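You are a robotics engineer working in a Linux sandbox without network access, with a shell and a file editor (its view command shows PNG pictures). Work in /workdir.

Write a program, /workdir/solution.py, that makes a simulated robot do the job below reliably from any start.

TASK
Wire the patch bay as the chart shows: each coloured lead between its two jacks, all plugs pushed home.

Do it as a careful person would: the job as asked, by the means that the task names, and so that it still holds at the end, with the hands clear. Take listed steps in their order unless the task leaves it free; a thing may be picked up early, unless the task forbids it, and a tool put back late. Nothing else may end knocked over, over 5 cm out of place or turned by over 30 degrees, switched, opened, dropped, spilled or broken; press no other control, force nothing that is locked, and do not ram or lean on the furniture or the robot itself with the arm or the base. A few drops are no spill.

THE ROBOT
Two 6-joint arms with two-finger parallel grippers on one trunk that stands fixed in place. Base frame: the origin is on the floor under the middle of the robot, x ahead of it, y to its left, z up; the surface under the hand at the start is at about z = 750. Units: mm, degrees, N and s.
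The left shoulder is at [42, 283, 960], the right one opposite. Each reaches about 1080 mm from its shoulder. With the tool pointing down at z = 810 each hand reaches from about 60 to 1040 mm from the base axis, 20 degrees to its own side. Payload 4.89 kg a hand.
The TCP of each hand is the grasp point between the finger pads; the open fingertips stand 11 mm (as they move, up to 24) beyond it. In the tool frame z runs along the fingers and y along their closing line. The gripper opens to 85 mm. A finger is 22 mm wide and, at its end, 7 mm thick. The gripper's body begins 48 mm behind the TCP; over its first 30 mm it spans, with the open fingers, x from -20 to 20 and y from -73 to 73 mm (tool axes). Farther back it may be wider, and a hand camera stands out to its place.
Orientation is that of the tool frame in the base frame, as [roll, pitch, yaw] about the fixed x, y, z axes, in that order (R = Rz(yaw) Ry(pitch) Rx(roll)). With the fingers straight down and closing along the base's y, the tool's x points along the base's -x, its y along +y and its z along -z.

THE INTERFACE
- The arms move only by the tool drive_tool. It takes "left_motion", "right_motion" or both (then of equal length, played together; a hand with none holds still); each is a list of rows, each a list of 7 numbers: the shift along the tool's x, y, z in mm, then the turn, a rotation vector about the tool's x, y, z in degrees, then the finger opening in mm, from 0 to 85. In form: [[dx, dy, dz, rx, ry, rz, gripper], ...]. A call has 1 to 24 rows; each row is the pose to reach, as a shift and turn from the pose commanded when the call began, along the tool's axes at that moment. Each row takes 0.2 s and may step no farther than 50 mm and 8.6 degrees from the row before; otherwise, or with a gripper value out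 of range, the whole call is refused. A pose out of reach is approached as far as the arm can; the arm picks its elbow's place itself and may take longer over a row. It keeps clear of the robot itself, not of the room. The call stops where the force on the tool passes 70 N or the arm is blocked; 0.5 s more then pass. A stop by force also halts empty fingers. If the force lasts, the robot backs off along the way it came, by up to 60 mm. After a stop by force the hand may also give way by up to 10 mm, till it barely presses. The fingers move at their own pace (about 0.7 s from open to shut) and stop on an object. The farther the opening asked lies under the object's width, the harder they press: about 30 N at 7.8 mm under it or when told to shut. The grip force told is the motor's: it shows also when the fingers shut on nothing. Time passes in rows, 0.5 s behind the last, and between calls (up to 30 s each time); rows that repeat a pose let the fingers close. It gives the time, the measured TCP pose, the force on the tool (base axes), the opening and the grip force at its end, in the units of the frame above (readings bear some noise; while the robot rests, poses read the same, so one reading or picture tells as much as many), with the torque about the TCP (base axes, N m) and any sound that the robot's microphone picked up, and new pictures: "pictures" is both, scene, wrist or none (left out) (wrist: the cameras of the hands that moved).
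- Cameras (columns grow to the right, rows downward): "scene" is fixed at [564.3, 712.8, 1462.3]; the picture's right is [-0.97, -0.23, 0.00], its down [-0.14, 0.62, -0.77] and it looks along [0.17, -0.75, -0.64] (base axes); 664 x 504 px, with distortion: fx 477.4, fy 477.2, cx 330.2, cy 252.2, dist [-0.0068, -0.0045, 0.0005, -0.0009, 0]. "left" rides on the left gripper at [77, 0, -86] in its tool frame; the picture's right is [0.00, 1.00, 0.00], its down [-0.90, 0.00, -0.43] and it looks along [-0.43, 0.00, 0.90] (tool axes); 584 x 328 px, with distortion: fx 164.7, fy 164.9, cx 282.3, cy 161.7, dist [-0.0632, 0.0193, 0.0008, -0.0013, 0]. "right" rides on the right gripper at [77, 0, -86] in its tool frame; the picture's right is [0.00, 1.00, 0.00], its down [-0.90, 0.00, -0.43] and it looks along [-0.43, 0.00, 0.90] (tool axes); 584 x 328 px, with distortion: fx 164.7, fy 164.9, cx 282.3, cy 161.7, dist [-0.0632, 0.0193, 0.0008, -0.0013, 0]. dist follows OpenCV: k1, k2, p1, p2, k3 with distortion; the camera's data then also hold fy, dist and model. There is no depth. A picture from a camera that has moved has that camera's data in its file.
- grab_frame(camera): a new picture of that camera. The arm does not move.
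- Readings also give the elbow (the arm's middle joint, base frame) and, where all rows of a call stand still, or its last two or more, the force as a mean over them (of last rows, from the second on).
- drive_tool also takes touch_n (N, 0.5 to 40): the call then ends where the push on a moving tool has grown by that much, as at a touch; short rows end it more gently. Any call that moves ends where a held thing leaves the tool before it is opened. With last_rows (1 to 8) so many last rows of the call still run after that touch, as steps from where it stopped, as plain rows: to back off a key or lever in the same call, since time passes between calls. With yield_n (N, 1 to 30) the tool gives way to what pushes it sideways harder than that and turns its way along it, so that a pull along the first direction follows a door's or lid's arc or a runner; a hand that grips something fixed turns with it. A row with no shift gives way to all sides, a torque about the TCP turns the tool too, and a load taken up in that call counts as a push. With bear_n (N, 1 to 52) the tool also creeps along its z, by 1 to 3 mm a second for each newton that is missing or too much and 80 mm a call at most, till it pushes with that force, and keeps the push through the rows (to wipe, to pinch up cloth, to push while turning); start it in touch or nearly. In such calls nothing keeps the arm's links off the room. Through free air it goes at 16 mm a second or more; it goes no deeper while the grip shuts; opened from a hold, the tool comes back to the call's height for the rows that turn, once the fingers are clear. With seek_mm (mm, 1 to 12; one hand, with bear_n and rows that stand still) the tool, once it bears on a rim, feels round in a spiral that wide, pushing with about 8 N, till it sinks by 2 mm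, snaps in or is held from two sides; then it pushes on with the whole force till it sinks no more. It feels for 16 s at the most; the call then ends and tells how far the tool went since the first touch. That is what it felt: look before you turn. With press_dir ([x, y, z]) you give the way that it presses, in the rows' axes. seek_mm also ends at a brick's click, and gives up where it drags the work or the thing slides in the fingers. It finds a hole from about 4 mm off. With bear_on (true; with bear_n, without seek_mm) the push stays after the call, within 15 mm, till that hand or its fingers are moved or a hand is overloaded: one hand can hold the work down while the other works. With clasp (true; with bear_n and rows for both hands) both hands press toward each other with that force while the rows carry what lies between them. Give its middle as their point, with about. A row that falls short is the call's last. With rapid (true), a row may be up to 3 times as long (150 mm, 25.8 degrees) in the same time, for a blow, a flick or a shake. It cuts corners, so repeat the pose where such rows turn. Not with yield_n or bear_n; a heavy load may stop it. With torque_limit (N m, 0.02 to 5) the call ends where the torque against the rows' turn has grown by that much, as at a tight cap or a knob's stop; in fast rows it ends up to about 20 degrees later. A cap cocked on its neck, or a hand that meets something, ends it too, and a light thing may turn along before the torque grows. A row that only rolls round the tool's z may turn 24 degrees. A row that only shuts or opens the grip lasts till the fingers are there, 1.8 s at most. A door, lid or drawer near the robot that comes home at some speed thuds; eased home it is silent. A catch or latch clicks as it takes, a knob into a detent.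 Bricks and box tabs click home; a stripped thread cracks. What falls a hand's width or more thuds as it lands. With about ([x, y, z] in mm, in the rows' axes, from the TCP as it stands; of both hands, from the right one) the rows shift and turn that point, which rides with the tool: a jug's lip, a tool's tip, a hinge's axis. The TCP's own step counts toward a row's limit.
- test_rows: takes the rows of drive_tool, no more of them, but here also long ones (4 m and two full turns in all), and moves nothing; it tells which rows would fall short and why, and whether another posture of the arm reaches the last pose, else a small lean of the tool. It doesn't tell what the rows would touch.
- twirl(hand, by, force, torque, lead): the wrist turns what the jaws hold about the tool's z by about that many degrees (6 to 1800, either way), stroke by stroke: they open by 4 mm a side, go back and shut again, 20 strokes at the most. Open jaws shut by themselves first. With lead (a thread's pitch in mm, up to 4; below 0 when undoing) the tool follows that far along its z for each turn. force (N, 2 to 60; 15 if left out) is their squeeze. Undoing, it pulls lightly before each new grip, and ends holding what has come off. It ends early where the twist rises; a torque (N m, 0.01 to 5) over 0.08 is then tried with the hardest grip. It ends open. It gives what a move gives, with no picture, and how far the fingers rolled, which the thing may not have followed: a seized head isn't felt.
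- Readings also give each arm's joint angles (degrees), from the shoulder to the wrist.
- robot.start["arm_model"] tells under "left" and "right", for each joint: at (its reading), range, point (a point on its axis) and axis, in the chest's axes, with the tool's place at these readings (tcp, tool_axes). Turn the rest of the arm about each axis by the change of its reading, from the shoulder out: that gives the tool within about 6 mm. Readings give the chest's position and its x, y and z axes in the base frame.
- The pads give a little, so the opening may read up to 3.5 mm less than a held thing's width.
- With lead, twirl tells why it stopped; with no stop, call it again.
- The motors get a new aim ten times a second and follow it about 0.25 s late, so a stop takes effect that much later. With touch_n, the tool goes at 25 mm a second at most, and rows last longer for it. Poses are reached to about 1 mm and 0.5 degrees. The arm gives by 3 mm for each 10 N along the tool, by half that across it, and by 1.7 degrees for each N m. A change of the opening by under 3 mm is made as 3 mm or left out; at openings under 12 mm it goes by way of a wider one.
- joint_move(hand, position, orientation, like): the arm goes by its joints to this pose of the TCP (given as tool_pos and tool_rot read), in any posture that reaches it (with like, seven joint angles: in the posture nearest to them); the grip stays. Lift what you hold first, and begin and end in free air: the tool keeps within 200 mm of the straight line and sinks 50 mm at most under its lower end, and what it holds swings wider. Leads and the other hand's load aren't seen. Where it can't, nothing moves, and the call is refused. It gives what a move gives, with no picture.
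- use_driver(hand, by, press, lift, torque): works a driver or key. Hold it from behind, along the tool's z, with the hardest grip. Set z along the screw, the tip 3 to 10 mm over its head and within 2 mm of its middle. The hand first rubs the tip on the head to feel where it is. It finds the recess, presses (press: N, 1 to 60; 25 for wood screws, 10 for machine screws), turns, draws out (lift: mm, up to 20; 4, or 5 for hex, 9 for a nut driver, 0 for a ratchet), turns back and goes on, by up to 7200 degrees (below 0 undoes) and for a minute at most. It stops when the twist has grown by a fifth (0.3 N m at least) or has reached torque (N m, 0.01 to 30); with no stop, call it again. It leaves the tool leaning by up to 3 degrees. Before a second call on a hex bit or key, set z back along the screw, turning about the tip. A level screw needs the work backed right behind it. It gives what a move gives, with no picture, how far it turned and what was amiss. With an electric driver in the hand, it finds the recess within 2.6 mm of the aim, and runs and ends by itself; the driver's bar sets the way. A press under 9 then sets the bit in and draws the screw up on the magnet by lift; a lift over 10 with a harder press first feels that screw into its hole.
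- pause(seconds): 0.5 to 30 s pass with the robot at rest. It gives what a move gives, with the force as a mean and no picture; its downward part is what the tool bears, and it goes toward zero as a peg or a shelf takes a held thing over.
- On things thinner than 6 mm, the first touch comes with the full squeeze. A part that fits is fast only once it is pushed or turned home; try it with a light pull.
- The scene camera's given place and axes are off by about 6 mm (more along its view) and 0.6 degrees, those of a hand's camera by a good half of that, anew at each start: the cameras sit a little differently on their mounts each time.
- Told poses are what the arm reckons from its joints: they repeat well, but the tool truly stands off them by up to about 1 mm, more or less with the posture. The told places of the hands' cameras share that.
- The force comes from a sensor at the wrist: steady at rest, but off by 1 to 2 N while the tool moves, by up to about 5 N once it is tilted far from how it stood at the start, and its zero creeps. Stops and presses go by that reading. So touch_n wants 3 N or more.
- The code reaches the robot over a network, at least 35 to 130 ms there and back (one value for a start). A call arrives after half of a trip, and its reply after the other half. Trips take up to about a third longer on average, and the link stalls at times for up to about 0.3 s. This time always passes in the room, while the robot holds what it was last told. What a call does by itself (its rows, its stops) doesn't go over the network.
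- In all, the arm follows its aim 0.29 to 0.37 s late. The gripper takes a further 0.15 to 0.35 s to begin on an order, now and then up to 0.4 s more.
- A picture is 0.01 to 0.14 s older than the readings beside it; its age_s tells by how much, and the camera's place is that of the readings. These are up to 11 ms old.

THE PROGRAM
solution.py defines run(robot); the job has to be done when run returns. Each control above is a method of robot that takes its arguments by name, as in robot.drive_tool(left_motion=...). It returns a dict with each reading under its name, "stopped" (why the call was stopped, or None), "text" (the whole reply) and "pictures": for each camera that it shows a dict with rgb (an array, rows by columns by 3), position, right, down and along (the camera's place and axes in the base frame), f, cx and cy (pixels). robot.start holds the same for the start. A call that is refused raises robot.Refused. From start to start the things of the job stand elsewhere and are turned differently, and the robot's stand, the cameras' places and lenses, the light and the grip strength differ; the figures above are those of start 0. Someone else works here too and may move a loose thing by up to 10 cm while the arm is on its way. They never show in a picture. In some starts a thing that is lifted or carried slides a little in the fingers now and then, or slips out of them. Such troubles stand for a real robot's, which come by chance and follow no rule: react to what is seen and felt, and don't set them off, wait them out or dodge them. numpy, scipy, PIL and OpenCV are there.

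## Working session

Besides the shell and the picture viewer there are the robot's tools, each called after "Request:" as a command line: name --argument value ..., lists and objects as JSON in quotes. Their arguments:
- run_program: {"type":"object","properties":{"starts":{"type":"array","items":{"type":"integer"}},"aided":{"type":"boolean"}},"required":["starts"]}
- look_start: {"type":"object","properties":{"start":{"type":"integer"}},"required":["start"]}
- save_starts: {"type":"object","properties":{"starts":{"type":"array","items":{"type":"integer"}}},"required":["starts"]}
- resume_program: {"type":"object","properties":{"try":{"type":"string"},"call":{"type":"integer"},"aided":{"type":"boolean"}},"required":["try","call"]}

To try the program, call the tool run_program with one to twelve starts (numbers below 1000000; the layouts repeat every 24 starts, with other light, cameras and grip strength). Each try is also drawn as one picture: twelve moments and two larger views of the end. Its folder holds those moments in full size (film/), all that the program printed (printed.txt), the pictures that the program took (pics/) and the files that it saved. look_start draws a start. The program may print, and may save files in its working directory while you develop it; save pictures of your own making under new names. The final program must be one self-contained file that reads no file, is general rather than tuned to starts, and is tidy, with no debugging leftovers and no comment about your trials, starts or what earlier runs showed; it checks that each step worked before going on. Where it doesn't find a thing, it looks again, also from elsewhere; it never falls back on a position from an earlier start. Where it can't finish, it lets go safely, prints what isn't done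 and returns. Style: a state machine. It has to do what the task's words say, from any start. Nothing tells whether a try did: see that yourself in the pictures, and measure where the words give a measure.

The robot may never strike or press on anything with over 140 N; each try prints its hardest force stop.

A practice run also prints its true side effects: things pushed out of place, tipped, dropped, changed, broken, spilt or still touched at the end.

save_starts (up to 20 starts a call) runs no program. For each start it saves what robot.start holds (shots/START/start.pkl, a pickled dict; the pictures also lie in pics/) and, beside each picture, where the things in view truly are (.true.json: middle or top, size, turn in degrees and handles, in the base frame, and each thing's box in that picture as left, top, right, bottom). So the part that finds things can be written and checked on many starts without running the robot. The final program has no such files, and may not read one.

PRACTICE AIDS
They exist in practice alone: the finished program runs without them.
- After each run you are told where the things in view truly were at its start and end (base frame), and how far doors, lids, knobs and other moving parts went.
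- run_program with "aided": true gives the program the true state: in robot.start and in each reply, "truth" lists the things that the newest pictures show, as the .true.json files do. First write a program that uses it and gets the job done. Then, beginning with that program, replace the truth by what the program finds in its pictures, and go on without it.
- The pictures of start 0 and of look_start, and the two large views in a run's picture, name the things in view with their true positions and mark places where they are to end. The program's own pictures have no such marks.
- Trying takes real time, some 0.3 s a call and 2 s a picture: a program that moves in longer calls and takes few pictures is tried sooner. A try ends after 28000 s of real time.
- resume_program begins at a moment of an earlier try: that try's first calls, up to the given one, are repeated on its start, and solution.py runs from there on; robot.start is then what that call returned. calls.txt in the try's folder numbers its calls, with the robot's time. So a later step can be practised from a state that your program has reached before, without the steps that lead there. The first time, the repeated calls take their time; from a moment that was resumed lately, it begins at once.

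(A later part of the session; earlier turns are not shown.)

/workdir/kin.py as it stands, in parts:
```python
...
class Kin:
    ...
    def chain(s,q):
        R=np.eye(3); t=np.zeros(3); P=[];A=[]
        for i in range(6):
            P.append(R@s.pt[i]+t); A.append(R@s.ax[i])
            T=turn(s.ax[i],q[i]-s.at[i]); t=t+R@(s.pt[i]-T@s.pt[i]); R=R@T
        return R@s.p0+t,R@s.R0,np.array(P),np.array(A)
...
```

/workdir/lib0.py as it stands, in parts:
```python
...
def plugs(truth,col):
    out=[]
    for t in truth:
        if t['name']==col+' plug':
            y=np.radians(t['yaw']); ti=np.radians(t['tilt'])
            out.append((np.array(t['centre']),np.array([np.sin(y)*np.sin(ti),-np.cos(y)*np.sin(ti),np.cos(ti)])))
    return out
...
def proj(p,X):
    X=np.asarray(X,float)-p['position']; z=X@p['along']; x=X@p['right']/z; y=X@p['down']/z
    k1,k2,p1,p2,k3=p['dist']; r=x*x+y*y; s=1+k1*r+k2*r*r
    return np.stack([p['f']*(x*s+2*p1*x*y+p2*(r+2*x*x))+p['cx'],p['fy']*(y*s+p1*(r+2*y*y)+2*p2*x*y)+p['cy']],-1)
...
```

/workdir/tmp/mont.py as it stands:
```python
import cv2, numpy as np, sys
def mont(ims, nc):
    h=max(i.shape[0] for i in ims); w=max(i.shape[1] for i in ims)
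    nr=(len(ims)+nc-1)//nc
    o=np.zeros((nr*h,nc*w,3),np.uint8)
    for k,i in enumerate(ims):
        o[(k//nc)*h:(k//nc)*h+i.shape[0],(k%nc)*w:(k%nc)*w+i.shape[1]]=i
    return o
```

View /workdir/tmp/v.png

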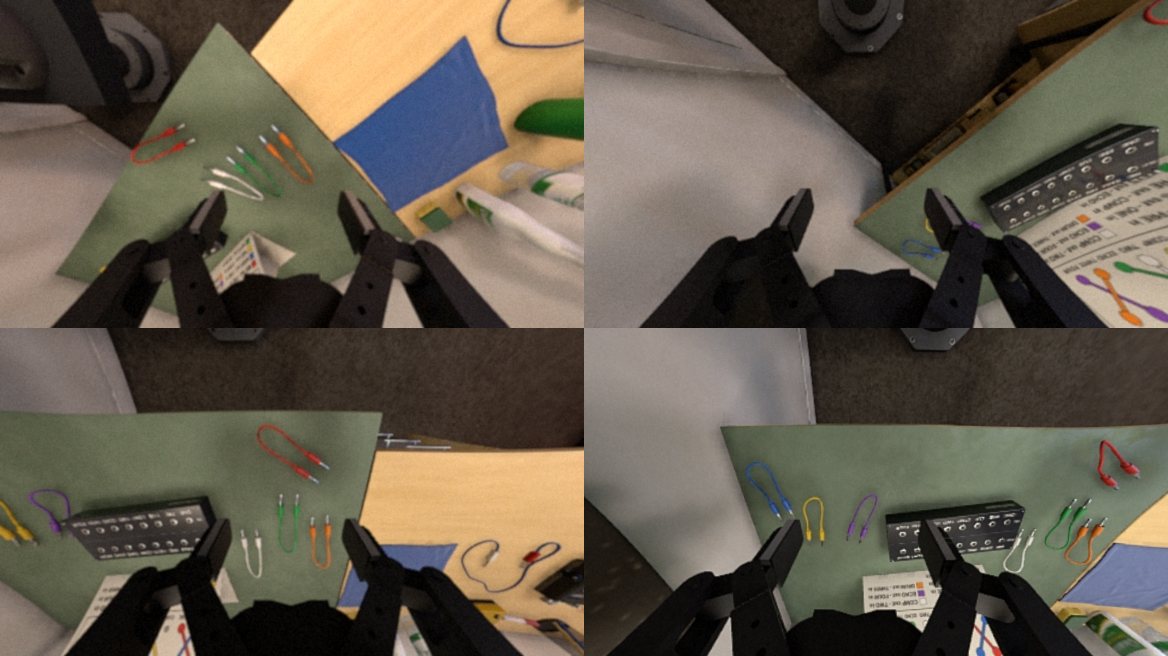

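```bash
cd /workdir
mkdir -p parts; cat > parts/a_base.py <<'E'
"""Wire the patch bay as its chart shows."""
import itertools

import cv2
import numpy as np
from scipy import ndimage, optimize
from scipy.spatial.transform import Rotation

# ---------------------------------------------------------------- parts (mm)

UP = np.array([0.0, 0.0, 1.0])
TABLE_Z = 750.0
BAY_HEIGHT, BAY_HALF = 50.0, np.array([178.0, 68.0])
COLUMNS, PITCH, ROW_GAP = 8, 40.0, 64.0
OUT, IN = 0, 1
JACKS = list(itertools.product((OUT, IN), range(COLUMNS)))
BARREL_R, BARREL_HALF, SHAFT, CONE = 7.0, 16.0, 30.0, 12.0
TIP = BARREL_HALF + SHAFT
CAMERA_AT = np.array([77.0, 0.0, -86.0])
CAMERA_TILT = 25.4


class Setback(Exception):
    """A step did not work; the lead is looked at afresh."""


# ------------------------------------------------------------------ geometry

def unit(v):
    v = np.asarray(v, float)
    return v / np.maximum(np.linalg.norm(v, axis=-1, keepdims=True), 1e-12)


def dot(a, b):
    return np.sum(a * b, axis=-1)


def flat(v):
    return np.asarray(v, float) * [1.0, 1.0, 0.0]


def heading(degrees):
    a = np.radians(degrees)
    return np.stack([np.cos(a), np.sin(a), np.zeros_like(a)], -1)


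def bearing(v):
    return np.degrees(np.arctan2(v[..., 1], v[..., 0]))


def wrap(degrees, low=-180.0):
    return (degrees - low) % 360.0 + low


def angle_between(a, b):
    return np.degrees(np.arccos(np.clip(dot(unit(a), unit(b)), -1.0, 1.0)))


def spin(vector_degrees):
    return Rotation.from_rotvec(vector_degrees, degrees=True).as_matrix()


def spin_of(matrix):
    return Rotation.from_matrix(matrix).as_rotvec(degrees=True)


def frame(z, x):
    """Axes (as columns) with the given z and an x as near as possible to the given one."""
    z, x = np.broadcast_arrays(unit(z), np.asarray(x, float))
    x = unit(x - z * dot(x, z)[..., None])
    return np.stack([x, np.cross(z, x), z], -1)


def segment_distance(points, a, b):
    d = b - a
    t = np.clip(dot(points - a, d) / np.maximum(dot(d, d), 1e-9), 0.0, 1.0)
    return np.linalg.norm(points - a - t[..., None] * d, axis=-1)


def box_distance(points, centre, axes, half):
    q = np.abs((points - centre) @ axes) - half
    return np.linalg.norm(np.maximum(q, 0.0), axis=-1) + np.minimum(q.max(-1), 0.0)


# ---------------------------------------------------------------- kinematics

class Kinematics:
    """Closed-form kinematics of one arm with its elbow up, from the robot's own arm model."""

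    def __init__(self, start, hand):
        model = start["arm_model"][hand]
        chest = np.array(start["chest axes"], float).T
        origin = np.array(start["chest position"], float)
        self.used = [i for i, axis in enumerate(model["axis"]) if np.linalg.norm(axis) > 0.5]
        self.at = np.array(model["at"], float)[self.used]
        self.limits = np.array(model["range"], float)[self.used]
        point = np.array(model["point"], float)[self.used] @ chest.T + origin
        axis = unit(np.array(model["axis"], float)[self.used] @ chest.T)
        tcp = chest @ model["tcp"] + origin
        tool = chest @ np.array(model["tool_axes"], float).T
        self.base = point[0]
        pitch = unit(flat(axis[1]))
        ahead = np.cross(pitch, UP)
        self.upper = np.hypot((point[2] - point[1]) @ ahead, point[2][2] - point[1][2])
        self.fore = np.hypot((point[3] - point[2]) @ ahead, point[3][2] - point[2][2])
        self.hand_length = abs((tcp - point[4]) @ tool[:, 2])
        wrist = tcp - self.hand_length * tool[:, 2]
        self.offset = (wrist - self.base) @ pitch
        self.wrist_link = np.linalg.norm(wrist - point[4])
        self.link_sign = np.sign(np.cross(tool[:, 2], pitch) @ (wrist - point[4]))
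        self.signs = np.sign([axis[0] @ UP, axis[1] @ pitch, axis[2] @ pitch, axis[3] @ pitch,
                              axis[4] @ np.cross(pitch, tool[:, 2]), axis[5] @ tool[:, 2]])
        self.zero = self._angles(tcp, tool)[0]

    def _angles(self, p, R):
        """Geometric joint angles, spare reach and the places of elbow, both wrist knuckles and wrist."""
        z = R[..., 2]
        wrist = p - self.hand_length * z
        w = wrist - self.base
        span = np.maximum(np.hypot(w[..., 0], w[..., 1]), abs(self.offset) + 1.0)
        swing = bearing(w) - np.degrees(np.arcsin(self.offset / span))
        ahead = heading(swing)
        pitch = np.cross(UP, ahead)
        link = unit(np.cross(z, pitch)) * self.link_sign
        knuckle = wrist - self.wrist_link * link
        r, h = dot(knuckle - self.base, ahead), knuckle[..., 2] - self.base[2]
        d = np.hypot(r, h)
        bend = np.arccos(np.clip((d * d - self.upper ** 2 - self.fore ** 2)
                                 / (2 * self.upper * self.fore), -1.0, 1.0))
        lift = np.arctan2(r, h) - np.arctan2(self.fore * np.sin(bend), self.upper + self.fore * np.cos(bend))
        nod = np.arctan2(dot(link, ahead), link[..., 2]) - lift - bend
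        roll = np.degrees(np.arctan2(dot(R[..., 0], np.cross(z, link)), dot(R[..., 0], link)))
        angles = np.stack([swing, np.degrees(lift), np.degrees(bend), np.degrees(nod),
                           angle_between(z, pitch), roll], -1)
        elbow = self.base + self.upper * (np.sin(lift)[..., None] * ahead + np.cos(lift)[..., None] * UP)
        joints = np.stack([elbow, knuckle - self.offset * pitch, knuckle, wrist], -2)
        return angles, self.upper + self.fore - d, joints

    def solve(self, p, R):
        """Joint readings, the room left to the nearest limit (below 0: out of reach) and joint places."""
        angles, spare, joints = self._angles(np.asarray(p, float), R)
        q = wrap(self.at + self.signs * (angles - self.zero), self.limits.mean(1) - 180.0)
        room = np.minimum(q - self.limits[:, 0], self.limits[:, 1] - q).min(-1) - 2.0
        upright = np.minimum(angles[..., 4], 180.0 - angles[..., 4]) - 18.0
        return q, np.minimum(np.minimum(room, upright), spare - 6.0), joints

    def orientation(self, q):
        """Tool axes at the given joint readings."""
        swing, lift, bend, nod, side, roll = np.moveaxis(self.zero + self.signs * (q - self.at), -1, 0)
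        ahead = heading(swing)
        pitch = np.cross(UP, ahead)
        a, s, r = (np.radians(v)[..., None] for v in (lift + bend + nod, side, roll))
        link = np.sin(a) * ahead + np.cos(a) * UP
        z = np.cos(s) * pitch + np.sin(s) * np.cross(pitch, link) * self.link_sign
        return frame(z, np.cos(r) * link + np.sin(r) * np.cross(z, link))

E
python3 -c "
exec(open('parts/a_base.py').read())
import pickle
from kin import Kin
rng=np.random.default_rng(0)
for s in (1,3):
  st=pickle.load(open(f'shots/{s}/start.pkl','rb'))
  for h in ('left','right'):
    K=Kinematics(st,h); K0=Kin(st,h); print(K.upper,K.fore,K.hand_length,K.offset,K.wrist_link,K.signs,K.link_sign)
    for i in range(3):
        q=np.array([10,40,80,100,90,0])+rng.uniform(-1,1,6)*[40,30,40,60,50,160]
        p,R,P,A=K0.chain(q); r=K.solve(p,R); print((r[0]-q).round(2),r[1].round(),np.abs(K.orientation(q)-R).max().round(4),(r[2][[0,1,2]]-P[[2,3,4]]).round().tolist())
"
```

```text
425.0213226606408 391.96837875529076 242.0537 -134.00978679965039 100.01136589112336 [-1.  1.  1. -1. -1. -1.] 1.0
[ 0.   -0.01  0.   -0.   -0.    0.  ] 39.0 0.0 [[2.0, 7.0, 0.0], [2.0, 7.0, 0.0], [-0.0, 0.0, 0.0]]
[0.01 0.   0.   0.   0.   0.01] 14.0 0.0 [[2.0, 7.0, -0.0], [2.0, 7.0, -0.0], [-0.0, -0.0, -0.0]]
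[ 0.    0.   -0.01 -0.   -0.   -0.  ] 36.0 0.0 [[4.0, 5.0, -0.0], [4.0, 5.0, 0.0], [0.0, 0.0, 0.0]]
424.9955054150997 392.0116050140439 242.04225 134.01225269162035 100.02994358892022 [ 1.  1.  1. -1.  1.  1.] 1.0
[ 0.   -0.01  0.01  0.   -0.    0.  ] 38.0 0.0 [[-1.0, -7.0, 0.0], [-1.0, -7.0, 0.0], [-0.0, 0.0, -0.0]]
[0.   0.   0.   0.01 0.   0.  ] 42.0 0.0 [[2.0, -7.0, -0.0], [2.0, -7.0, -0.0], [-0.0, 0.0, -0.0]]
[ 0.    0.01 -0.01 -0.    0.    0.  ] 47.0 0.0 [[3.0, -6.0, -0.0], [3.0, -6.0, 0.0], [0.0, 0.0, 0.0]]
424.96377114119724 391.98578240349565 242.01017999640712 -134.0476910110473 100.05703682227835 [-1.  1.  1. -1. -1. -1.] 1.0
[-0.   -0.   -0.01 -0.01  0.    0.  ] 47.0 0.0 [[1.0, 7.0, 0.0], [1.0, 7.0, 0.0], [-0.0, -0.0, 0.0]]
[-0.   -0.    0.02  0.02 -0.   -0.  ] 45.0 0.0 [[2.0, 7.0, 0.0], [2.0, 7.0, -0.0], [-0.0, 0.0, -0.0]]
[ 0.   -0.   -0.   -0.01 -0.   -0.  ] 32.0 0.0 [[-3.0, 6.0, 0.0], [-3.0, 6.0, 0.0], [-0.0, -0.0, 0.0]]
424.96012966675744 392.01008380924344 241.9971300038853 133.96547968338078 99.97577845309117 [ 1.  1.  1. -1.  1.  1.] 1.0
[ 0.02 -0.01  0.    0.    0.01  0.01] 30.0 0.0 [[-0.0, -7.0, -0.0], [-0.0, -7.0, 0.0], [-0.0, 0.0, 0.0]]
[-0.   -0.    0.01  0.   -0.   -0.  ] 43.0 0.0 [[0.0, -7.0, -0.0], [0.0, -7.0, -0.0], [-0.0, -0.0, -0.0]]
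[ 0.01 -0.01  0.01 -0.01 -0.01  0.  ] 36.0 0.0 [[-2.0, -7.0, 0.0], [-2.0, -7.0, 0.0], [-0.0, 0.0, 0.0]]
```

```bash
cd /workdir; python3 -c "
from lib0 import *
import json, collections
D=collections.defaultdict(list)
for s in range(24):
    st=pickle.load(open(f'shots/{s}/start.pkl','rb'))
    d=json.load(open(f'shots/{s}/pics/000_scene.true.json'))['things']
    row=[]
    for cam in ('scene','left','right'):
        p=st['pictures'][cam]; hsv=cv2.cvtColor(cv2.GaussianBlur(p['rgb'],(3,3),0).astype(np.float32)/255,cv2.COLOR_RGB2HSV)
        m=(hsv[...,0]>65)&(hsv[...,0]<170)&(hsv[...,1]>.1)&(hsv[...,2]>.15)
        row.append(np.median(hsv[m],0).round(2).tolist())
        if cam!='scene': continue
        for c in ('red','blue','yellow','green','white'):
            for cen,a in plugs(d,c):
                uv=proj(p,cen-9*a).round().astype(int); w=hsv[uv[1]-5:uv[1]+6,uv[0]-5:uv[0]+6].reshape(-1,3)
                if len(w)==0: continue
                k=np.argmax(w[:,2] if c=='white' else w[:,1]*w[:,2]); D[c].append(w[k])
    print(s,[[round(x,2) for x in r] for r in row])
for c,v in D.items():
    v=np.array(v); v[:,0]=(v[:,0]+30)%360-30; print(c,np.percentile(v,[10,50,90],axis=0).T.round(2).tolist())
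"
```

```text
0 [[103.33, 0.14, 0.46], [123.16, 0.13, 0.53], [88.42, 0.16, 0.51]]
1 [[97.89, 0.17, 0.4], [76.36, 0.2, 0.49], [105.0, 0.16, 0.45]]
2 [[87.5, 0.19, 0.49], [96.0, 0.16, 0.58], [94.29, 0.17, 0.61]]
3 [[73.64, 0.22, 0.34], [67.5, 0.28, 0.39], [76.15, 0.21, 0.43]]
4 [[116.47, 0.16, 0.44], [91.43, 0.18, 0.48], [97.14, 0.17, 0.48]]
5 [[80.77, 0.25, 0.36], [94.29, 0.21, 0.49], [73.33, 0.22, 0.44]]
6 [[87.0, 0.23, 0.36], [92.73, 0.2, 0.42], [91.3, 0.2, 0.44]]
7 [[78.26, 0.23, 0.39], [93.75, 0.2, 0.45], [86.9, 0.2, 0.48]]
8 [[86.25, 0.2, 0.41], [96.0, 0.19, 0.44], [96.0, 0.17, 0.47]]
9 [[85.0, 0.21, 0.38], [93.6, 0.19, 0.45], [94.29, 0.18, 0.43]]
10 [[78.46, 0.24, 0.35], [70.0, 0.23, 0.4], [87.0, 0.19, 0.44]]
11 [[92.0, 0.18, 0.38], [93.33, 0.19, 0.39], [85.71, 0.19, 0.42]]
12 [[96.0, 0.22, 0.35], [82.0, 0.24, 0.5], [77.5, 0.23, 0.43]]
13 [[86.09, 0.2, 0.43], [95.56, 0.18, 0.57], [98.82, 0.15, 0.54]]
14 [[96.92, 0.19, 0.37], [71.71, 0.3, 0.47], [80.0, 0.17, 0.47]]
15 [[87.86, 0.23, 0.44], [80.0, 0.24, 0.41], [88.8, 0.21, 0.47]]
16 [[93.0, 0.19, 0.41], [76.36, 0.2, 0.44], [87.27, 0.18, 0.53]]
17 [[76.67, 0.2, 0.37], [83.33, 0.17, 0.43], [91.76, 0.17, 0.46]]
18 [[84.55, 0.21, 0.4], [102.0, 0.17, 0.45], [100.0, 0.16, 0.43]]
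19 [[101.25, 0.18, 0.37], [88.57, 0.19, 0.42], [120.0, 0.15, 0.38]]
20 [[130.0, 0.15, 0.38], [112.94, 0.16, 0.44], [105.0, 0.14, 0.56]]
21 [[93.91, 0.17, 0.48], [113.33, 0.15, 0.44], [96.0, 0.15, 0.49]]
22 [[80.0, 0.22, 0.42], [80.77, 0.21, 0.42], [84.55, 0.19, 0.45]]
23 [[97.5, 0.18, 0.45], [103.2, 0.18, 0.45], [105.0, 0.16, 0.51]]
red [[2.99, 4.24, 6.6], [0.63, 0.68, 0.74], [0.53, 0.67, 0.83]]
blue [[218.18, 219.03, 220.14], [0.59, 0.63, 0.68], [0.49, 0.57, 0.64]]
yellow [[44.31, 45.95, 48.51], [0.7, 0.75, 0.81], [0.6, 0.72, 0.83]]
green [[129.22, 132.97, 138.05], [0.53, 0.55, 0.59], [0.5, 0.55, 0.63]]
white [[28.66, 40.85, 120.0], [0.03, 0.05, 0.11], [0.79, 0.87, 0.99]]
```

```bash
cd /workdir; cat > parts/b_hand.py <<'E'

# ---------------------------------------------------------- shape of the hand

def fingertip_reach(opening):
    """How far the fingertips stand beyond the TCP."""
    return np.sqrt(57.5 ** 2 - (opening / 2 - 5.7) ** 2) - 33.2


def hand_parts(opening):
    """Convex parts of the hand in tool axes, each as eight corners."""
    h, tip = opening / 2, fingertip_reach(opening)
    crank = np.radians(-7.0 + 52.0 * (1 - opening / 85))
    knee = np.array([30.6 + 31.5 * np.cos(crank), -83.5 + 31.5 * np.sin(crank)])

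    def slab(x_low, y_low, z_low, x_high, y_high, z_high):
        return np.array([[sx * x, y, z] for x, ys, z in ((x_low, y_low, z_low), (x_high, y_high, z_high))
                         for sx in (-1, 1) for y in ys])

    finger = [slab(11, (h, h + 8), tip, 11, (h, h + 11), tip - 32),
              slab(11, (h, h + 11), tip - 32, 13.5, (h, h + 31), tip - 47),
              slab(19.5, (h + 1, h + 15), tip - 38, 19.5, (6, 20), -80),
              slab(13.5, (h + 18, h + 32), tip - 47, 12, (knee[0] - 8, knee[0] + 7), knee[1]),
              slab(14, (20, knee[0] + 7), knee[1], 14, (20, 40), -92)]
    palm = [slab(20, (-38, 38), -64, 34, (-38, 38), -82), slab(34, (-38, 38), -82, 38, (-38, 38), -142)]
    return finger + [part * [1, -1, 1] for part in finger] + palm


def camera_body():
    """The hand camera's housing and its stalk, in tool axes."""
    axes = spin([0.0, -CAMERA_TILT, 0.0])
    housing = [CAMERA_AT + axes @ [x, y, z] for z in (3, -28) for x in (-22, 22) for y in (-22, 22)]
    stalk = [[x + dx, y, z] for x, z in ((80, -112), (36, -135)) for dx in (-10, 10) for y in (-10, 10)]
    return [np.array(housing), np.array(stalk, float)]


def surface_points(parts, spacing=12.0):
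    points = []
    for part in parts:
        c = part.reshape(2, 2, 2, 3)
        sizes = [np.linalg.norm(np.diff(c, axis=k), axis=-1).max() for k in range(3)]
        steps = [np.linspace(0, 1, int(np.ceil(s / spacing)) + 1) for s in sizes]
        t = np.array([v for v in itertools.product(*steps) if min(v) == 0 or max(v) == 1])
        w = np.stack([1 - t, t], -1)
        points.append(np.einsum("ni,nj,nk,ijkd->nd", w[:, 0], w[:, 1], w[:, 2], c))
    return np.concatenate(points)

E
cat > parts/c_view.py <<'E'

# ------------------------------------------------------------------- pictures

MAT_TINT = np.array([0.905, 1.0, 0.81])
HUES = {"red": (3, 9), "orange": (25, 8), "yellow": (47, 10), "green": (135, 22),
        "blue": (218, 20), "purple": (278, 25)}
COLOURS = list(HUES) + ["white"]


def ramp(v, low, high):
    return np.clip((v - low) / (high - low), 0.0, 1.0)


def mat_pixels(hsv):
    return (hsv[..., 0] > 60) & (hsv[..., 0] < 170) & (hsv[..., 1] > 0.08) & (hsv[..., 1] < 0.4) & (hsv[..., 2] > 0.14)


class Camera:
    """What is learnt of one camera: its colour cast and how it truly sits on its mount."""

    def __init__(self, name, picture):
        self.name = name
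        self.mount = np.zeros(6)
        self.gain, self.mat_level, self.mat_share = np.ones(3, np.float32), 0.45, 0.0
        self.balance(picture["rgb"])

    def balance(self, rgb):
        smooth = cv2.blur(rgb.astype(np.float32) / 255, (7, 7))
        mat = mat_pixels(cv2.cvtColor(smooth, cv2.COLOR_RGB2HSV))
        if mat.mean() > 0.05:
            tint = np.median(smooth[mat] / smooth[mat][:, 1:2], axis=0)
            self.mat_level = float(np.median(smooth[mat][:, 1]))
            if mat.mean() > 0.6 * self.mat_share:
                self.gain, self.mat_share = (MAT_TINT / tint).astype(np.float32), max(mat.mean(), self.mat_share)


class View:
    """One picture, with its geometry and the colours found in it."""

    def __init__(self, camera, picture, opening=None):
        self.camera = camera
        camera.balance(picture["rgb"])
        self.rgb = picture["rgb"].astype(np.float32) / 255 * camera.gain
        self.mat_level = camera.mat_level
        self.grey = self.rgb.mean(-1)
        self.hsv = cv2.cvtColor(cv2.GaussianBlur(self.rgb, (0, 0), 0.6), cv2.COLOR_RGB2HSV)
        self.told_place = np.array(picture["position"], float)
        self.told_axes = frame(picture["along"], picture["right"])
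        self.focal = np.array([picture["f"], picture.get("fy", picture["f"])], float)
        self.centre = np.array([picture["cx"], picture["cy"]], float)
        self.dist = np.array(picture.get("dist", np.zeros(5)), float)
        self.masks = {}
        self.clear = np.ones(self.grey.shape, np.float32)
        if opening is not None:
            self._blank_fingers(opening)

    def _blank_fingers(self, opening):
        axes = spin([0.0, -CAMERA_TILT, 0.0]) @ np.array([[0, -1.0, 0], [1, 0, 0], [0, 0, 1]])
        axes, place = axes @ spin(self.camera.mount[3:]), CAMERA_AT + axes @ self.camera.mount[:3]
        blocked = np.zeros(self.grey.shape, np.uint8)
        for part in hand_parts(opening):
            local = (part - place) @ axes
            local[:, 2] = np.maximum(local[:, 2], 12.0)
            corners = local[:, :2] / local[:, 2:]
            corners = np.where(np.linalg.norm(corners, axis=1, keepdims=True) < 2, self._pixels(local),
                               self.centre + 0.95 * self.focal * corners)
            cv2.fillConvexPoly(blocked, cv2.convexHull(corners.round().astype(np.int32)), 1)
        dark = cv2.dilate((self.hsv[..., 2] < 0.22).astype(np.uint8), np.ones((3, 3), np.uint8))
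        blocked = cv2.erode(blocked, np.ones((5, 5), np.uint8)) | cv2.dilate(blocked, np.ones((9, 9), np.uint8)) & dark
        self.clear[blocked > 0] = 0.0

    def pose(self, mount=None):
        mount = self.camera.mount if mount is None else mount
        return self.told_place + self.told_axes @ mount[:3], self.told_axes @ spin(mount[3:])

    def _pixels(self, local):
        xy = np.clip(local[..., :2] / np.maximum(local[..., 2:], 1e-3), -2.6, 2.6)
        x, y = xy[..., 0], xy[..., 1]
        k1, k2, p1, p2, k3 = self.dist
        r = x * x + y * y
        scale = np.maximum(1 + r * (k1 + r * (k2 + r * k3)), 0.8)
        bent = np.stack([x * scale + 2 * p1 * x * y + p2 * (r + 2 * x * x),
                         y * scale + p1 * (r + 2 * y * y) + 2 * p2 * x * y], -1)
        return np.where(local[..., 2:] > 1.0, bent * self.focal + self.centre, -1e4)

    def project(self, points, mount=None):
        place, axes = self.pose(mount)
        return self._pixels((np.asarray(points, float) - place) @ axes)

    def rays(self, pixels):
        matrix = np.array([[self.focal[0], 0, self.centre[0]], [0, self.focal[1], self.centre[1]], [0, 0, 1]])
        xy = cv2.undistortPointsIter(np.array(pixels, float).reshape(-1, 1, 2), matrix, self.dist, None, None,
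                                     (cv2.TERM_CRITERIA_COUNT, 30, 0))[:, 0]
        return unit(np.c_[xy, np.ones(len(xy))] @ self.pose()[1].T)

    def sample(self, points, *images):
        """The images' values where the points show; 0 outside the picture."""
        uv = self.project(points).astype(np.float32)
        shape, count = uv.shape[:-1], uv[..., 0].size
        uv = np.pad(uv.reshape(-1, 2), ((0, -count % 256), (0, 0))).reshape(-1, 256, 2)
        values = [cv2.remap(image, uv, None, cv2.INTER_LINEAR).reshape((-1,) + image.shape[2:])[:count]
                  .reshape(shape + image.shape[2:]) for image in images]
        return values[0] if len(values) == 1 else values

    def mask(self, colour):
        """How well each pixel fits a lead's colour, from 0 to 1."""
        if colour not in self.masks:
            hue, saturation, value = np.moveaxis(self.hsv, -1, 0)
            if colour == "white":
                fit = ramp(self.rgb.min(-1) / self.mat_level, 0.95, 1.45) * ramp(saturation, 0.3, 0.2)
            else:
                middle, width = HUES[colour]
                chroma = saturation * value / (value + 0.03)
                fit = ramp(np.abs(wrap(hue - middle)), 1.5 * width, width) * ramp(value, 0.05, 0.11)
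                fit = fit * (ramp(chroma, 0.26, 0.46) if colour == "green" else ramp(chroma, 0.16, 0.46))
            self.masks[colour] = fit.astype(np.float32)
        return self.masks[colour]


def plane_grid(centre, axes, half, step):
    """Points on a plane; the first index runs along axes[:, 0], the second along axes[:, 1]."""
    a, b = (np.arange(-round(h / step), round(h / step) + 1) * step for h in half)
    return centre + a[:, None, None] * axes[:, 0] + b[None, :, None] * axes[:, 1]

E
cat > parts/d_room.py <<'E'

# ------------------------------------------------------------- table and bay

class Table:
    """The green top. Its axes point away from the robot and to the left; a wall runs along its right edge."""

    def __init__(self, views):
        step = 5.0
        grid = plane_grid(np.array([600.0, 0.0, TABLE_Z]), np.eye(3), (1100, 1400), step)
        green = np.zeros(grid.shape[:2], bool)
        for view in views:
            hsv = cv2.cvtColor(cv2.blur(view.rgb, (3, 3)), cv2.COLOR_RGB2HSV)
            mat = mat_pixels(hsv) & (hsv[..., 1] > 0.13) & (np.abs(hsv[..., 0] - 95) < 25)
            place = view.pose()[0]
            steep = np.linalg.norm(flat(grid - place), axis=-1) < 2.2 * (place[2] - TABLE_Z)
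            green |= ndimage.binary_opening((view.sample(grid, mat * view.clear) > 0.5) & steep, np.ones((5, 5)))
        labels, count = ndimage.label(ndimage.binary_closing(green, np.ones((9, 9))))
        if count == 0:
            raise Setback("the table is not in view")
        points = grid[labels == 1 + np.argmax(np.bincount(labels.ravel())[1:])]

        def extent(yaw):
            local = points @ frame(UP, heading(yaw))
            return np.percentile(local[:, :2], [0.3, 99.7], axis=0) + [[-4.0], [4.0]]

        def edge_sharpness(yaw):
            local = points @ frame(UP, heading(yaw))
            counts = [np.histogram(local[:, k], np.arange(-2000, 2000, 10.0))[0] for k in (0, 1)]
            return sum(np.sum(np.diff(ndimage.gaussian_filter1d(c.astype(float), 1.5)) ** 2) for c in counts)

        facing = bearing(points.mean(0))
        yaw = max(facing + np.arange(-44, 45, 0.5), key=edge_sharpness)
        self.axes = frame(UP, heading(yaw))
        (self.front, self.right), (self.back, self.left) = extent(yaw)

    def point(self, depth, side, height=0.0):
        return self.axes @ [depth, side, TABLE_Z + height]

    def margin(self, points):
        """Distance to the nearest edge, below 0 off the table."""
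        depth, side, _ = np.moveaxis(points @ self.axes, -1, 0)
        return np.min([depth - self.front, self.back - depth, side - self.right, self.left - side], axis=0)


def ring_response(image, step):
    """Peaks at bright rings with a dark hole, in a top view with `step` mm a pixel."""
    n = int(12 / step)
    radius = np.hypot(*np.mgrid[-n:n + 1, -n:n + 1]) * step
    level = np.sqrt(np.maximum(image, 0.0))

    def zone(weight):
        return cv2.filter2D(level, -1, (weight / weight.sum()).astype(np.float32))

    hole = zone(ramp(radius, 3.5, 2.0))
    ring = ramp(np.abs(radius - 6.2), 2.4, 1.2)
    around = zone(ramp(np.abs(radius - 11.0), 1.8, 0.8))
    y, x = np.mgrid[-n:n + 1, -n:n + 1]
    halves = [zone(ring * (side >= 0)) for side in (x, -x, y, -y)]
    return 0.5 * (np.min(halves, axis=0) + zone(ring)) - 0.6 * hole - 0.4 * around


class Bay:
    """The patch bay. Its axes run along the rows to the right, from the IN row to the OUT row, and up."""

    def __init__(self, centre, yaw):
        self.centre, self.yaw = np.array(centre, float), float(yaw)

    @property
    def axes(self):
        return frame(UP, heading(self.yaw))

    def jack(self, jack):
        row, column = jack
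        return self.centre + self.axes @ [(column - (COLUMNS - 1) / 2) * PITCH, (0.5 - row) * ROW_GAP, 0.0]

    def jacks(self):
        return np.array([self.jack(j) for j in JACKS])

    def distance(self, points):
        return box_distance(points, self.centre - UP * BAY_HEIGHT / 2, self.axes, np.r_[BAY_HALF, BAY_HEIGHT / 2])


def search_bay(view, centre, half, yaws, step=2.0):
    """Best match of the jack pattern in one view: (bay, strength)."""
    grid = plane_grid(centre, np.eye(3), (half + 180, half + 180), step)
    grey, clear = view.sample(grid, view.grey, view.clear)
    response = np.clip(ring_response(grey, step), -0.02, 0.1) * (cv2.erode(clear, np.ones((9, 9))) > 0.9)
    response = cv2.GaussianBlur(response, (0, 0), 0.8)
    edge = int(180 / step)
    n = len(grid) - 2 * edge
    best = (None, -1.0)
    for yaw in yaws:
        shifts = np.round(Bay(np.zeros(3), yaw).jacks()[:, :2] / step).astype(int) + edge
        total = sum(response[i:i + n, j:j + n] for i, j in shifts) / len(shifts)
        i, j = np.unravel_index(np.argmax(total), total.shape)
        if total[i, j] > best[1]:
            best = (Bay(grid[i + edge, j + edge], yaw), float(total[i, j]))
    return best


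def sight_jacks(view, bay, reach=5.0, skip=()):
    """The open jacks that show clearly near their expected places: [(view, jack, pixel)]."""
    step, found = 0.5, []
    place = view.pose()[0]
    for jack in JACKS:
        way = bay.jack(jack) - place
        if jack in skip or angle_between(way, -UP) > 58 or np.linalg.norm(way) > 340:
            continue
        grid = plane_grid(bay.jack(jack), bay.axes, (reach + 12, reach + 12), step)
        grey, clear = view.sample(grid, view.grey, view.clear)
        response = ring_response(grey, step)[24:-24, 24:-24]
        i, j = np.unravel_index(np.argmax(response), response.shape)
        inside = 0 < i < len(response) - 1 and 0 < j < len(response) - 1
        if not inside or response[i, j] < 0.1 or clear[i + 4:i + 45, j + 4:j + 45].min() < 0.9:
            continue
        shift = [0.5 * (a - c) / (a - 2 * b + c - 1e-9) for a, b, c in (response[i - 1:i + 2, j], response[i, j - 1:j + 2])]
        found.append((view, jack, view.project(grid[i + 24, j + 24] + step * bay.axes[:, :2] @ shift)))
    return found


def fit_bay(sightings, bay, camera=None, free_height=True):
    """The bay's pose that explains the sightings; with a camera given, that camera's mount is fitted too."""
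    groups = [(view, list(group)) for view, group in itertools.groupby(sightings, key=lambda s: s[0])]
    slack = np.r_[0.8, 0.8, 0.8, 0.15, 0.15, 0.15]

    def misfit(x):
        trial = Bay(bay.centre + x[:3], bay.yaw + x[3])
        parts = [[x[2] / (10.0 if free_height else 0.05)], x[4:10] / np.r_[3.5, 3.5, 3.5, 0.4, 0.4, 0.4]]
        for k, (view, group) in enumerate(groups):
            own = x[10 + 6 * k:16 + 6 * k]
            mount = (x[4:10] if view.camera is camera else view.camera.mount) + own * slack
            error = view.project([trial.jack(jack) for _, jack, _ in group], mount) - [pixel for _, _, pixel in group]
            parts += [np.arcsinh(error.ravel() / 0.4), own * 2.0]
        return np.concatenate(parts)

    x = optimize.least_squares(misfit, np.zeros(10 + 6 * len(groups))).x
    if camera is not None:
        camera.mount = x[4:10]
    return Bay(bay.centre + x[:3], bay.yaw + x[3])

E
cat > dev.py <<'E'
import glob,sys,pickle,json,time
for f in sorted(glob.glob('/workdir/parts/*.py')): exec(compile(open(f).read(),f,'exec'))
sys.path.insert(0,'/workdir/tmp')
from mont import mont
def start_views(s):
    st=pickle.load(open(f'/workdir/shots/{s}/start.pkl','rb'))
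    return st,[View(Camera(n,st['pictures'][n]),st['pictures'][n],None if n=='scene' else 85) for n in ('scene','left','right')]
def ld(run,n): return pickle.load(open(glob.glob(f'/workdir/runs/{run}*')[0]+f'/{n}.pkl','rb'))
def bgr(v): return np.ascontiguousarray((np.clip(v.rgb,0,1)*255).astype(np.uint8)[...,::-1])
E
python3 -c "
from dev import *
ims=[]
for s in range(24):
    st,vs=start_views(s); t0=time.time()
    T=Table(vs); yaw=bearing(T.axes[:,0]); t1=time.time()
    c=T.point(T.front+280,(T.left+T.right)/2,50)
    r=[search_bay(v,c,300,yaw-90+np.arange(-35,36,1.)) for v in vs]
    print(s,'yaw %.1f'%yaw,np.round([T.front,T.back,T.right,T.left]),[(b.centre[:2].round().tolist(),round(b.yaw),round(k,3)) for b,k in r],round(t1-t0,1),round(time.time()-t1,1))
"

```

```text
0 yaw 0.3 [ 567. 1400. -698.  444.] [([857.0, -96.0], -104, 0.063), ([859.0, -110.0], -103, 0.031), ([863.0, -102.0], -103, 0.013)] 0.2 0.4
1 yaw 1.2 [ 600. 1423. -668.  469.] [([856.0, -85.0], -97, 0.075), ([882.0, -47.0], -97, 0.017), ([878.0, -83.0], -97, 0.004)] 0.2 0.3
2 yaw 0.3 [ 567. 1417. -608.  548.] [([857.0, -59.0], -80, 0.04), ([867.0, -59.0], -78, 0.008), ([867.0, -61.0], -80, 0.009)] 0.2 0.3
3 yaw 45.2 [ 568. 1420. -611.  538.] [([651.0, 548.0], -52, 0.056), ([499.0, 282.0], -46, 0.001), ([641.0, 546.0], -51, 0.029)] 0.2 0.3
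4 yaw 0.5 [ 566. 1425. -646.  498.] [([849.0, -49.0], -80, 0.043), ([835.0, -53.0], -81, 0.003), ([837.0, -63.0], -81, 0.015)] 0.2 0.3
5 yaw -0.5 [ 619. 1472. -633.  508.] [([891.0, -96.0], -74, 0.067), ([889.0, -106.0], -72, 0.002), ([841.0, 60.0], -74, 0.012)] 0.2 0.3
6 yaw 0.4 [ 563. 1410. -604.  540.] [([821.0, -22.0], -80, 0.077), ([823.0, -26.0], -80, 0.015), ([829.0, -26.0], -80, 0.052)] 0.2 0.3
7 yaw 0.1 [ 616. 1458. -646.  497.] [([878.0, -69.0], -79, 0.074), ([640.0, 57.0], -90, 0.002), ([988.0, 97.0], -98, 0.0)] 0.2 0.3
8 yaw 0.2 [ 567. 1417. -649.  487.] [([842.0, -96.0], -107, 0.061), ([838.0, -98.0], -107, 0.04), ([842.0, -100.0], -108, 0.022)] 0.2 0.3
9 yaw 0.5 [ 620. 1477. -660.  491.] [([881.0, -111.0], -85, 0.069), ([873.0, -123.0], -86, 0.016), ([877.0, -113.0], -85, 0.004)] 0.2 0.3
10 yaw 0.3 [ 570. 1413. -703.  440.] [([850.0, -114.0], -82, 0.062), ([850.0, -110.0], -83, 0.012), ([850.0, -76.0], -83, 0.021)] 0.2 0.3
11 yaw 0.4 [ 612. 1462. -642.  502.] [([882.0, -77.0], -72, 0.072), ([868.0, -93.0], -72, 0.014), ([840.0, -53.0], -93, 0.001)] 0.2 0.3
12 yaw -0.4 [ 568. 1393. -703.  446.] [([855.0, -146.0], -100, 0.063), ([879.0, -114.0], -98, 0.015), ([789.0, -84.0], -100, 0.008)] 0.2 0.3
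13 yaw 0.3 [ 617. 1458. -648.  493.] [([867.0, -95.0], -79, 0.048), ([871.0, -103.0], -79, 0.009), ([877.0, -97.0], -79, 0.019)] 0.2 0.3
14 yaw -0.1 [ 571. 1429. -698.  445.] [([853.0, -123.0], -85, 0.068), ([847.0, -115.0], -85, 0.015), ([841.0, -121.0], -85, 0.025)] 0.2 0.4
15 yaw -0.3 [ 569. 1412. -639.  499.] [([824.0, -107.0], -95, 0.068), ([824.0, -109.0], -95, 0.028), ([820.0, -109.0], -95, 0.035)] 0.2 0.4
16 yaw -0.3 [ 570. 1441. -639.  514.] [([854.0, -27.0], -101, 0.058), ([846.0, -41.0], -101, 0.016), ([852.0, -35.0], -102, 0.005)] 0.2 0.3
17 yaw -0.1 [ 571. 1404. -703.  450.] [([853.0, -90.0], -106, 0.065), ([857.0, -92.0], -106, 0.021), ([859.0, -88.0], -106, 0.015)] 0.2 0.3
18 yaw -0.1 [ 571. 1394. -697.  437.] [([849.0, -176.0], -77, 0.043), ([843.0, -154.0], -76, 0.002), ([843.0, -152.0], -76, 0.009)] 0.2 0.3
19 yaw -0.3 [ 570. 1417. -699.  436.] [([833.0, -102.0], -77, 0.077), ([829.0, -98.0], -77, 0.022), ([835.0, -100.0], -77, 0.006)] 0.2 0.3
20 yaw 0.6 [ 600. 1435. -656.  491.] [([855.0, -91.0], -89, 0.049), ([875.0, -97.0], -89, 0.024), ([871.0, -95.0], -89, 0.003)] 0.2 0.3
21 yaw 0.7 [ 562. 1403. -613.  538.] [([817.0, -49.0], -84, 0.043), ([825.0, -49.0], -85, 0.056), ([823.0, -39.0], -84, 0.041)] 0.2 0.3
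22 yaw 0.4 [ 614. 1446. -645.  491.] [([859.0, -78.0], -88, 0.065), ([865.0, -84.0], -88, 0.006), ([797.0, -10.0], -91, 0.0)] 0.2 0.3
23 yaw -0.1 [ 571. 1425. -593.  547.] [([884.0, 11.0], -84, 0.057), ([878.0, 7.0], -85, 0.015), ([880.0, 13.0], -84, 0.019)] 0.2 0.3
```

```bash
cd /workdir; python3 - <<'E'
s=open('parts/a_base.py').read()
i=s.index('    def orientation(self, q):')
s=s[:i]+'''    def pose(self, q):
        """TCP and tool axes at the given joint readings."""
        swing, lift, bend, nod, side, roll = np.moveaxis(self.zero + self.signs * (q - self.at), -1, 0)
        ahead = heading(swing)
        pitch = np.cross(UP, ahead)

        def leaning(degrees):
            a = np.radians(degrees)[..., None]
            return np.sin(a) * ahead + np.cos(a) * UP

        s, r = np.radians(side)[..., None], np.radians(roll)[..., None]
        link = leaning(lift + bend + nod)
        z = np.cos(s) * pitch + np.sin(s) * np.cross(pitch, link) * self.link_sign
        p = (self.base + self.upper * leaning(lift) + self.fore * leaning(lift + bend) + self.offset * pitch
             + self.wrist_link * link + self.hand_length * z)
        return p, frame(z, np.cos(r) * link + np.sin(r) * np.cross(z, link))

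'''
open('parts/a_base.py','w').write(s)
E
cat > parts/f_arm.py <<'E'

# ---------------------------------------------------------------------- arms

def straight(p0, R0, p1, R1, step=20.0, turn_step=6.0):
    """Poses along a straight line, without the first."""
    turn = spin_of(R0.T @ R1)
    n = int(max(1, np.ceil(np.linalg.norm(p1 - p0) / step), np.ceil(np.linalg.norm(turn) / turn_step)))
    t = np.arange(1, n + 1)[:, None] / n
    return p0 + (p1 - p0) * t, R0 @ spin(turn * t)


def aim_camera(place, target, side):
    """The tool pose that puts the hand camera at `place`, looking at `target`, on the tool's `side`."""
    R = frame(target - place, side) @ spin([0.0, CAMERA_TILT, 0.0])
    return place - R @ CAMERA_AT, R


class Arm:
    """One arm: its latest readings, its moves and its camera."""

    def __init__(self, robot, name):
        self.robot, self.name = robot, name
        self.kinematics = Kinematics(robot.start, name)
        self.camera = Camera(name, robot.start["pictures"][name])
        self.read(robot.start)
        self.opening = min(85.0, self.width)

    def read(self, reply):
        self.p = np.array(reply[self.name + "_tool_pos"], float)
        self.R = Rotation.from_euler("xyz", reply[self.name + "_tool_rot"], degrees=True).as_matrix()
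        self.force = np.array(reply.get(self.name + "_mean force", reply[self.name + "_ft_force"]), float)
        self.width = float(reply[self.name + "_gripper_width"])
        self.squeeze = float(reply[self.name + "_grasp_force"])
        self.reply = reply

    def drive(self, rows, **options):
        self.read(self.robot.drive_tool(**{self.name + "_motion": rows}, pictures="none", **options))
        return self.reply["stopped"]

    def follow(self, places, axes, **options):
        """Go through the poses; gives the reason if the arm was stopped."""
        places, axes = list(places), list(axes)
        while places:
            lead_in = straight(self.p, self.R, places[0], axes[0], 45.0, 8.0)
            places, axes = list(lead_in[0]) + places[1:], list(lead_in[1]) + axes[1:]
            rows = [[*map(float, self.R.T @ (p - self.p)), *map(float, spin_of(self.R.T @ R)), float(self.opening)]
                    for p, R in zip(places[:20], axes[:20])]
            goal = places[len(rows) - 1]
            places, axes = places[20:], axes[20:]
            stopped = self.drive(rows, **options)
            if stopped:
                return stopped
            if np.linalg.norm(self.p - goal) > 25:
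                return "fell short"
        return None

    def line(self, p, R=None, step=20.0, **options):
        return self.follow(*straight(self.p, self.R, np.asarray(p, float), self.R if R is None else R, step), **options)

    def settle(self, p, R):
        """Take out what is left between the measured pose and the wanted one."""
        for _ in range(2):
            if np.linalg.norm(self.p - p) < 0.5 and np.linalg.norm(spin_of(self.R.T @ R)) < 0.5:
                return
            self.line(p, R)

    def grip(self, opening):
        self.opening = opening
        self.drive([[0.0] * 6 + [float(opening)]] * 2)

    def look(self):
        name = self.name
        return View(self.camera, self.robot.grab_frame(camera=name)["pictures"][name], self.width)

E
cat > exp.py <<'E'
from dev import *
def plugs(truth,col):
    out=[]
    for t in truth:
        if t['name']==col+' plug':
            y=np.radians(t['yaw']); ti=np.radians(t['tilt'])
            a=np.array([np.sin(y)*np.sin(ti),-np.cos(y)*np.sin(ti),-np.cos(ti)])
            out.append((np.array(t['centre'])-9*a,a))
    return out
def jgo(arm,p,R,lift=0):
    K=arm.kinematics; q0=K.solve(arm.p,arm.R)[0]; q1,room,_=K.solve(p,R)
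    if room<0: print('NO IK',np.round(p),q1.round(),room); return False
    t=np.linspace(0,1,300)[:,None]; q=q0+(q1-q0)*t; q[:,1]-=lift*np.sin(np.pi*t[:,0])
    P,A=K.pose(q); keep=[];l=0
    for i in range(1,300):
        if i==299 or np.linalg.norm(P[i+1]-P[l])>42 or np.linalg.norm(spin_of(A[l].T@A[i+1]))>7.6: keep.append(i); l=i
    r=arm.follow(P[keep],A[keep])
    if r: print('stopped',r)
    return True
def snap(arm,name):
    o=arm.robot.grab_frame(camera=arm.name); pic=o['pictures'][arm.name]
    d=dict(pic); d['truth']=o.get('truth'); d['width']=arm.width; d['p']=arm.p; d['R']=arm.R; d['cam']=arm.name
    pickle.dump(d,open(f'{name}.pkl','wb')); cv2.imwrite(f'{name}.png',pic['rgb'][...,::-1])
    v=View(arm.camera,pic,arm.width); v.truth=o.get('truth'); return v
def rough(robot,arms):
    st=robot.start; sc=Camera('scene',st['pictures']['scene'])
    vs=[View(sc,st['pictures']['scene'])]+[View(a.camera,st['pictures'][a.name],85) for a in arms]
    T=Table(vs); c=T.point(T.front+280,(T.left+T.right)/2,50)
    return T,search_bay(vs[0],c,300,bearing(T.axes[:,0])-90+np.arange(-35,36,1.))[0]
def survey(arm,bay,tag=''):
    u,v=bay.axes[:,0],bay.axes[:,1]; S=[]
    for k,(cu,cv,h,tu,tv,side) in enumerate([(30,-70,220,30,0,-v),(-40,-120,170,-20,30,-v),(190,-20,160,60,0,u),(0,-10,190,-40,0,u-.3*v),(60,-40,170,90,0,-u-v)]):
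        if not jgo(arm,*aim_camera(bay.centre+cu*u+cv*v+h*UP,bay.centre+tu*u+tv*v,side)): continue
        V=snap(arm,f'{tag}bay{k}')
        if not S: bay=search_bay(V,bay.centre,30,bay.yaw+np.arange(-4,4.1,.5),1.)[0]
        s=sight_jacks(V,bay,7); S+=s; bay=fit_bay(S,bay,arm.camera); print(len(s),bay.centre.round(1),round(bay.yaw,2),arm.camera.mount.round(2))
    return bay
E
cat > solution.py <<'E'
import sys; sys.path.insert(0,'/workdir')
from exp import *
def run(robot):
    t0=time.time()
    L,Rr=Arm(robot,'left'),Arm(robot,'right'); T,bay=rough(robot,[L,Rr]); print(T.right,bay.centre)
    a=Rr
    jgo(L,np.array([450,450,1050.]),L.R)
    bay=survey(a,bay)
    D=frame(-UP,[-1,0,0]); a.grip(0)
    for nm,p in (('panel',bay.centre+bay.axes[:,0]*80),('table',np.array([690,-120,750.]))):
        jgo(a,p+UP*80,D); a.line(p+UP*30); a.line(p+UP*10,step=2,touch_n=4); print(nm,a.p,a.force,a.width); a.line(p+UP*100)
    for z in (860,1050):
        jgo(a,np.array([760,-430,z]),D)
        y=T.right+190
        for k in range(40):
            p=np.array([760,y-4*k,z]); r=a.line(p,D)
            j=a.kinematics.solve(a.p,a.R)[2]
            if r or np.linalg.norm(a.p-p)>2.5: print('wall',z,a.p,p,a.force,j.round(),r); break
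        a.line(np.array([760,-430,z]),D)
    print(time.time()-t0)
E
```

```text
(no output)
```

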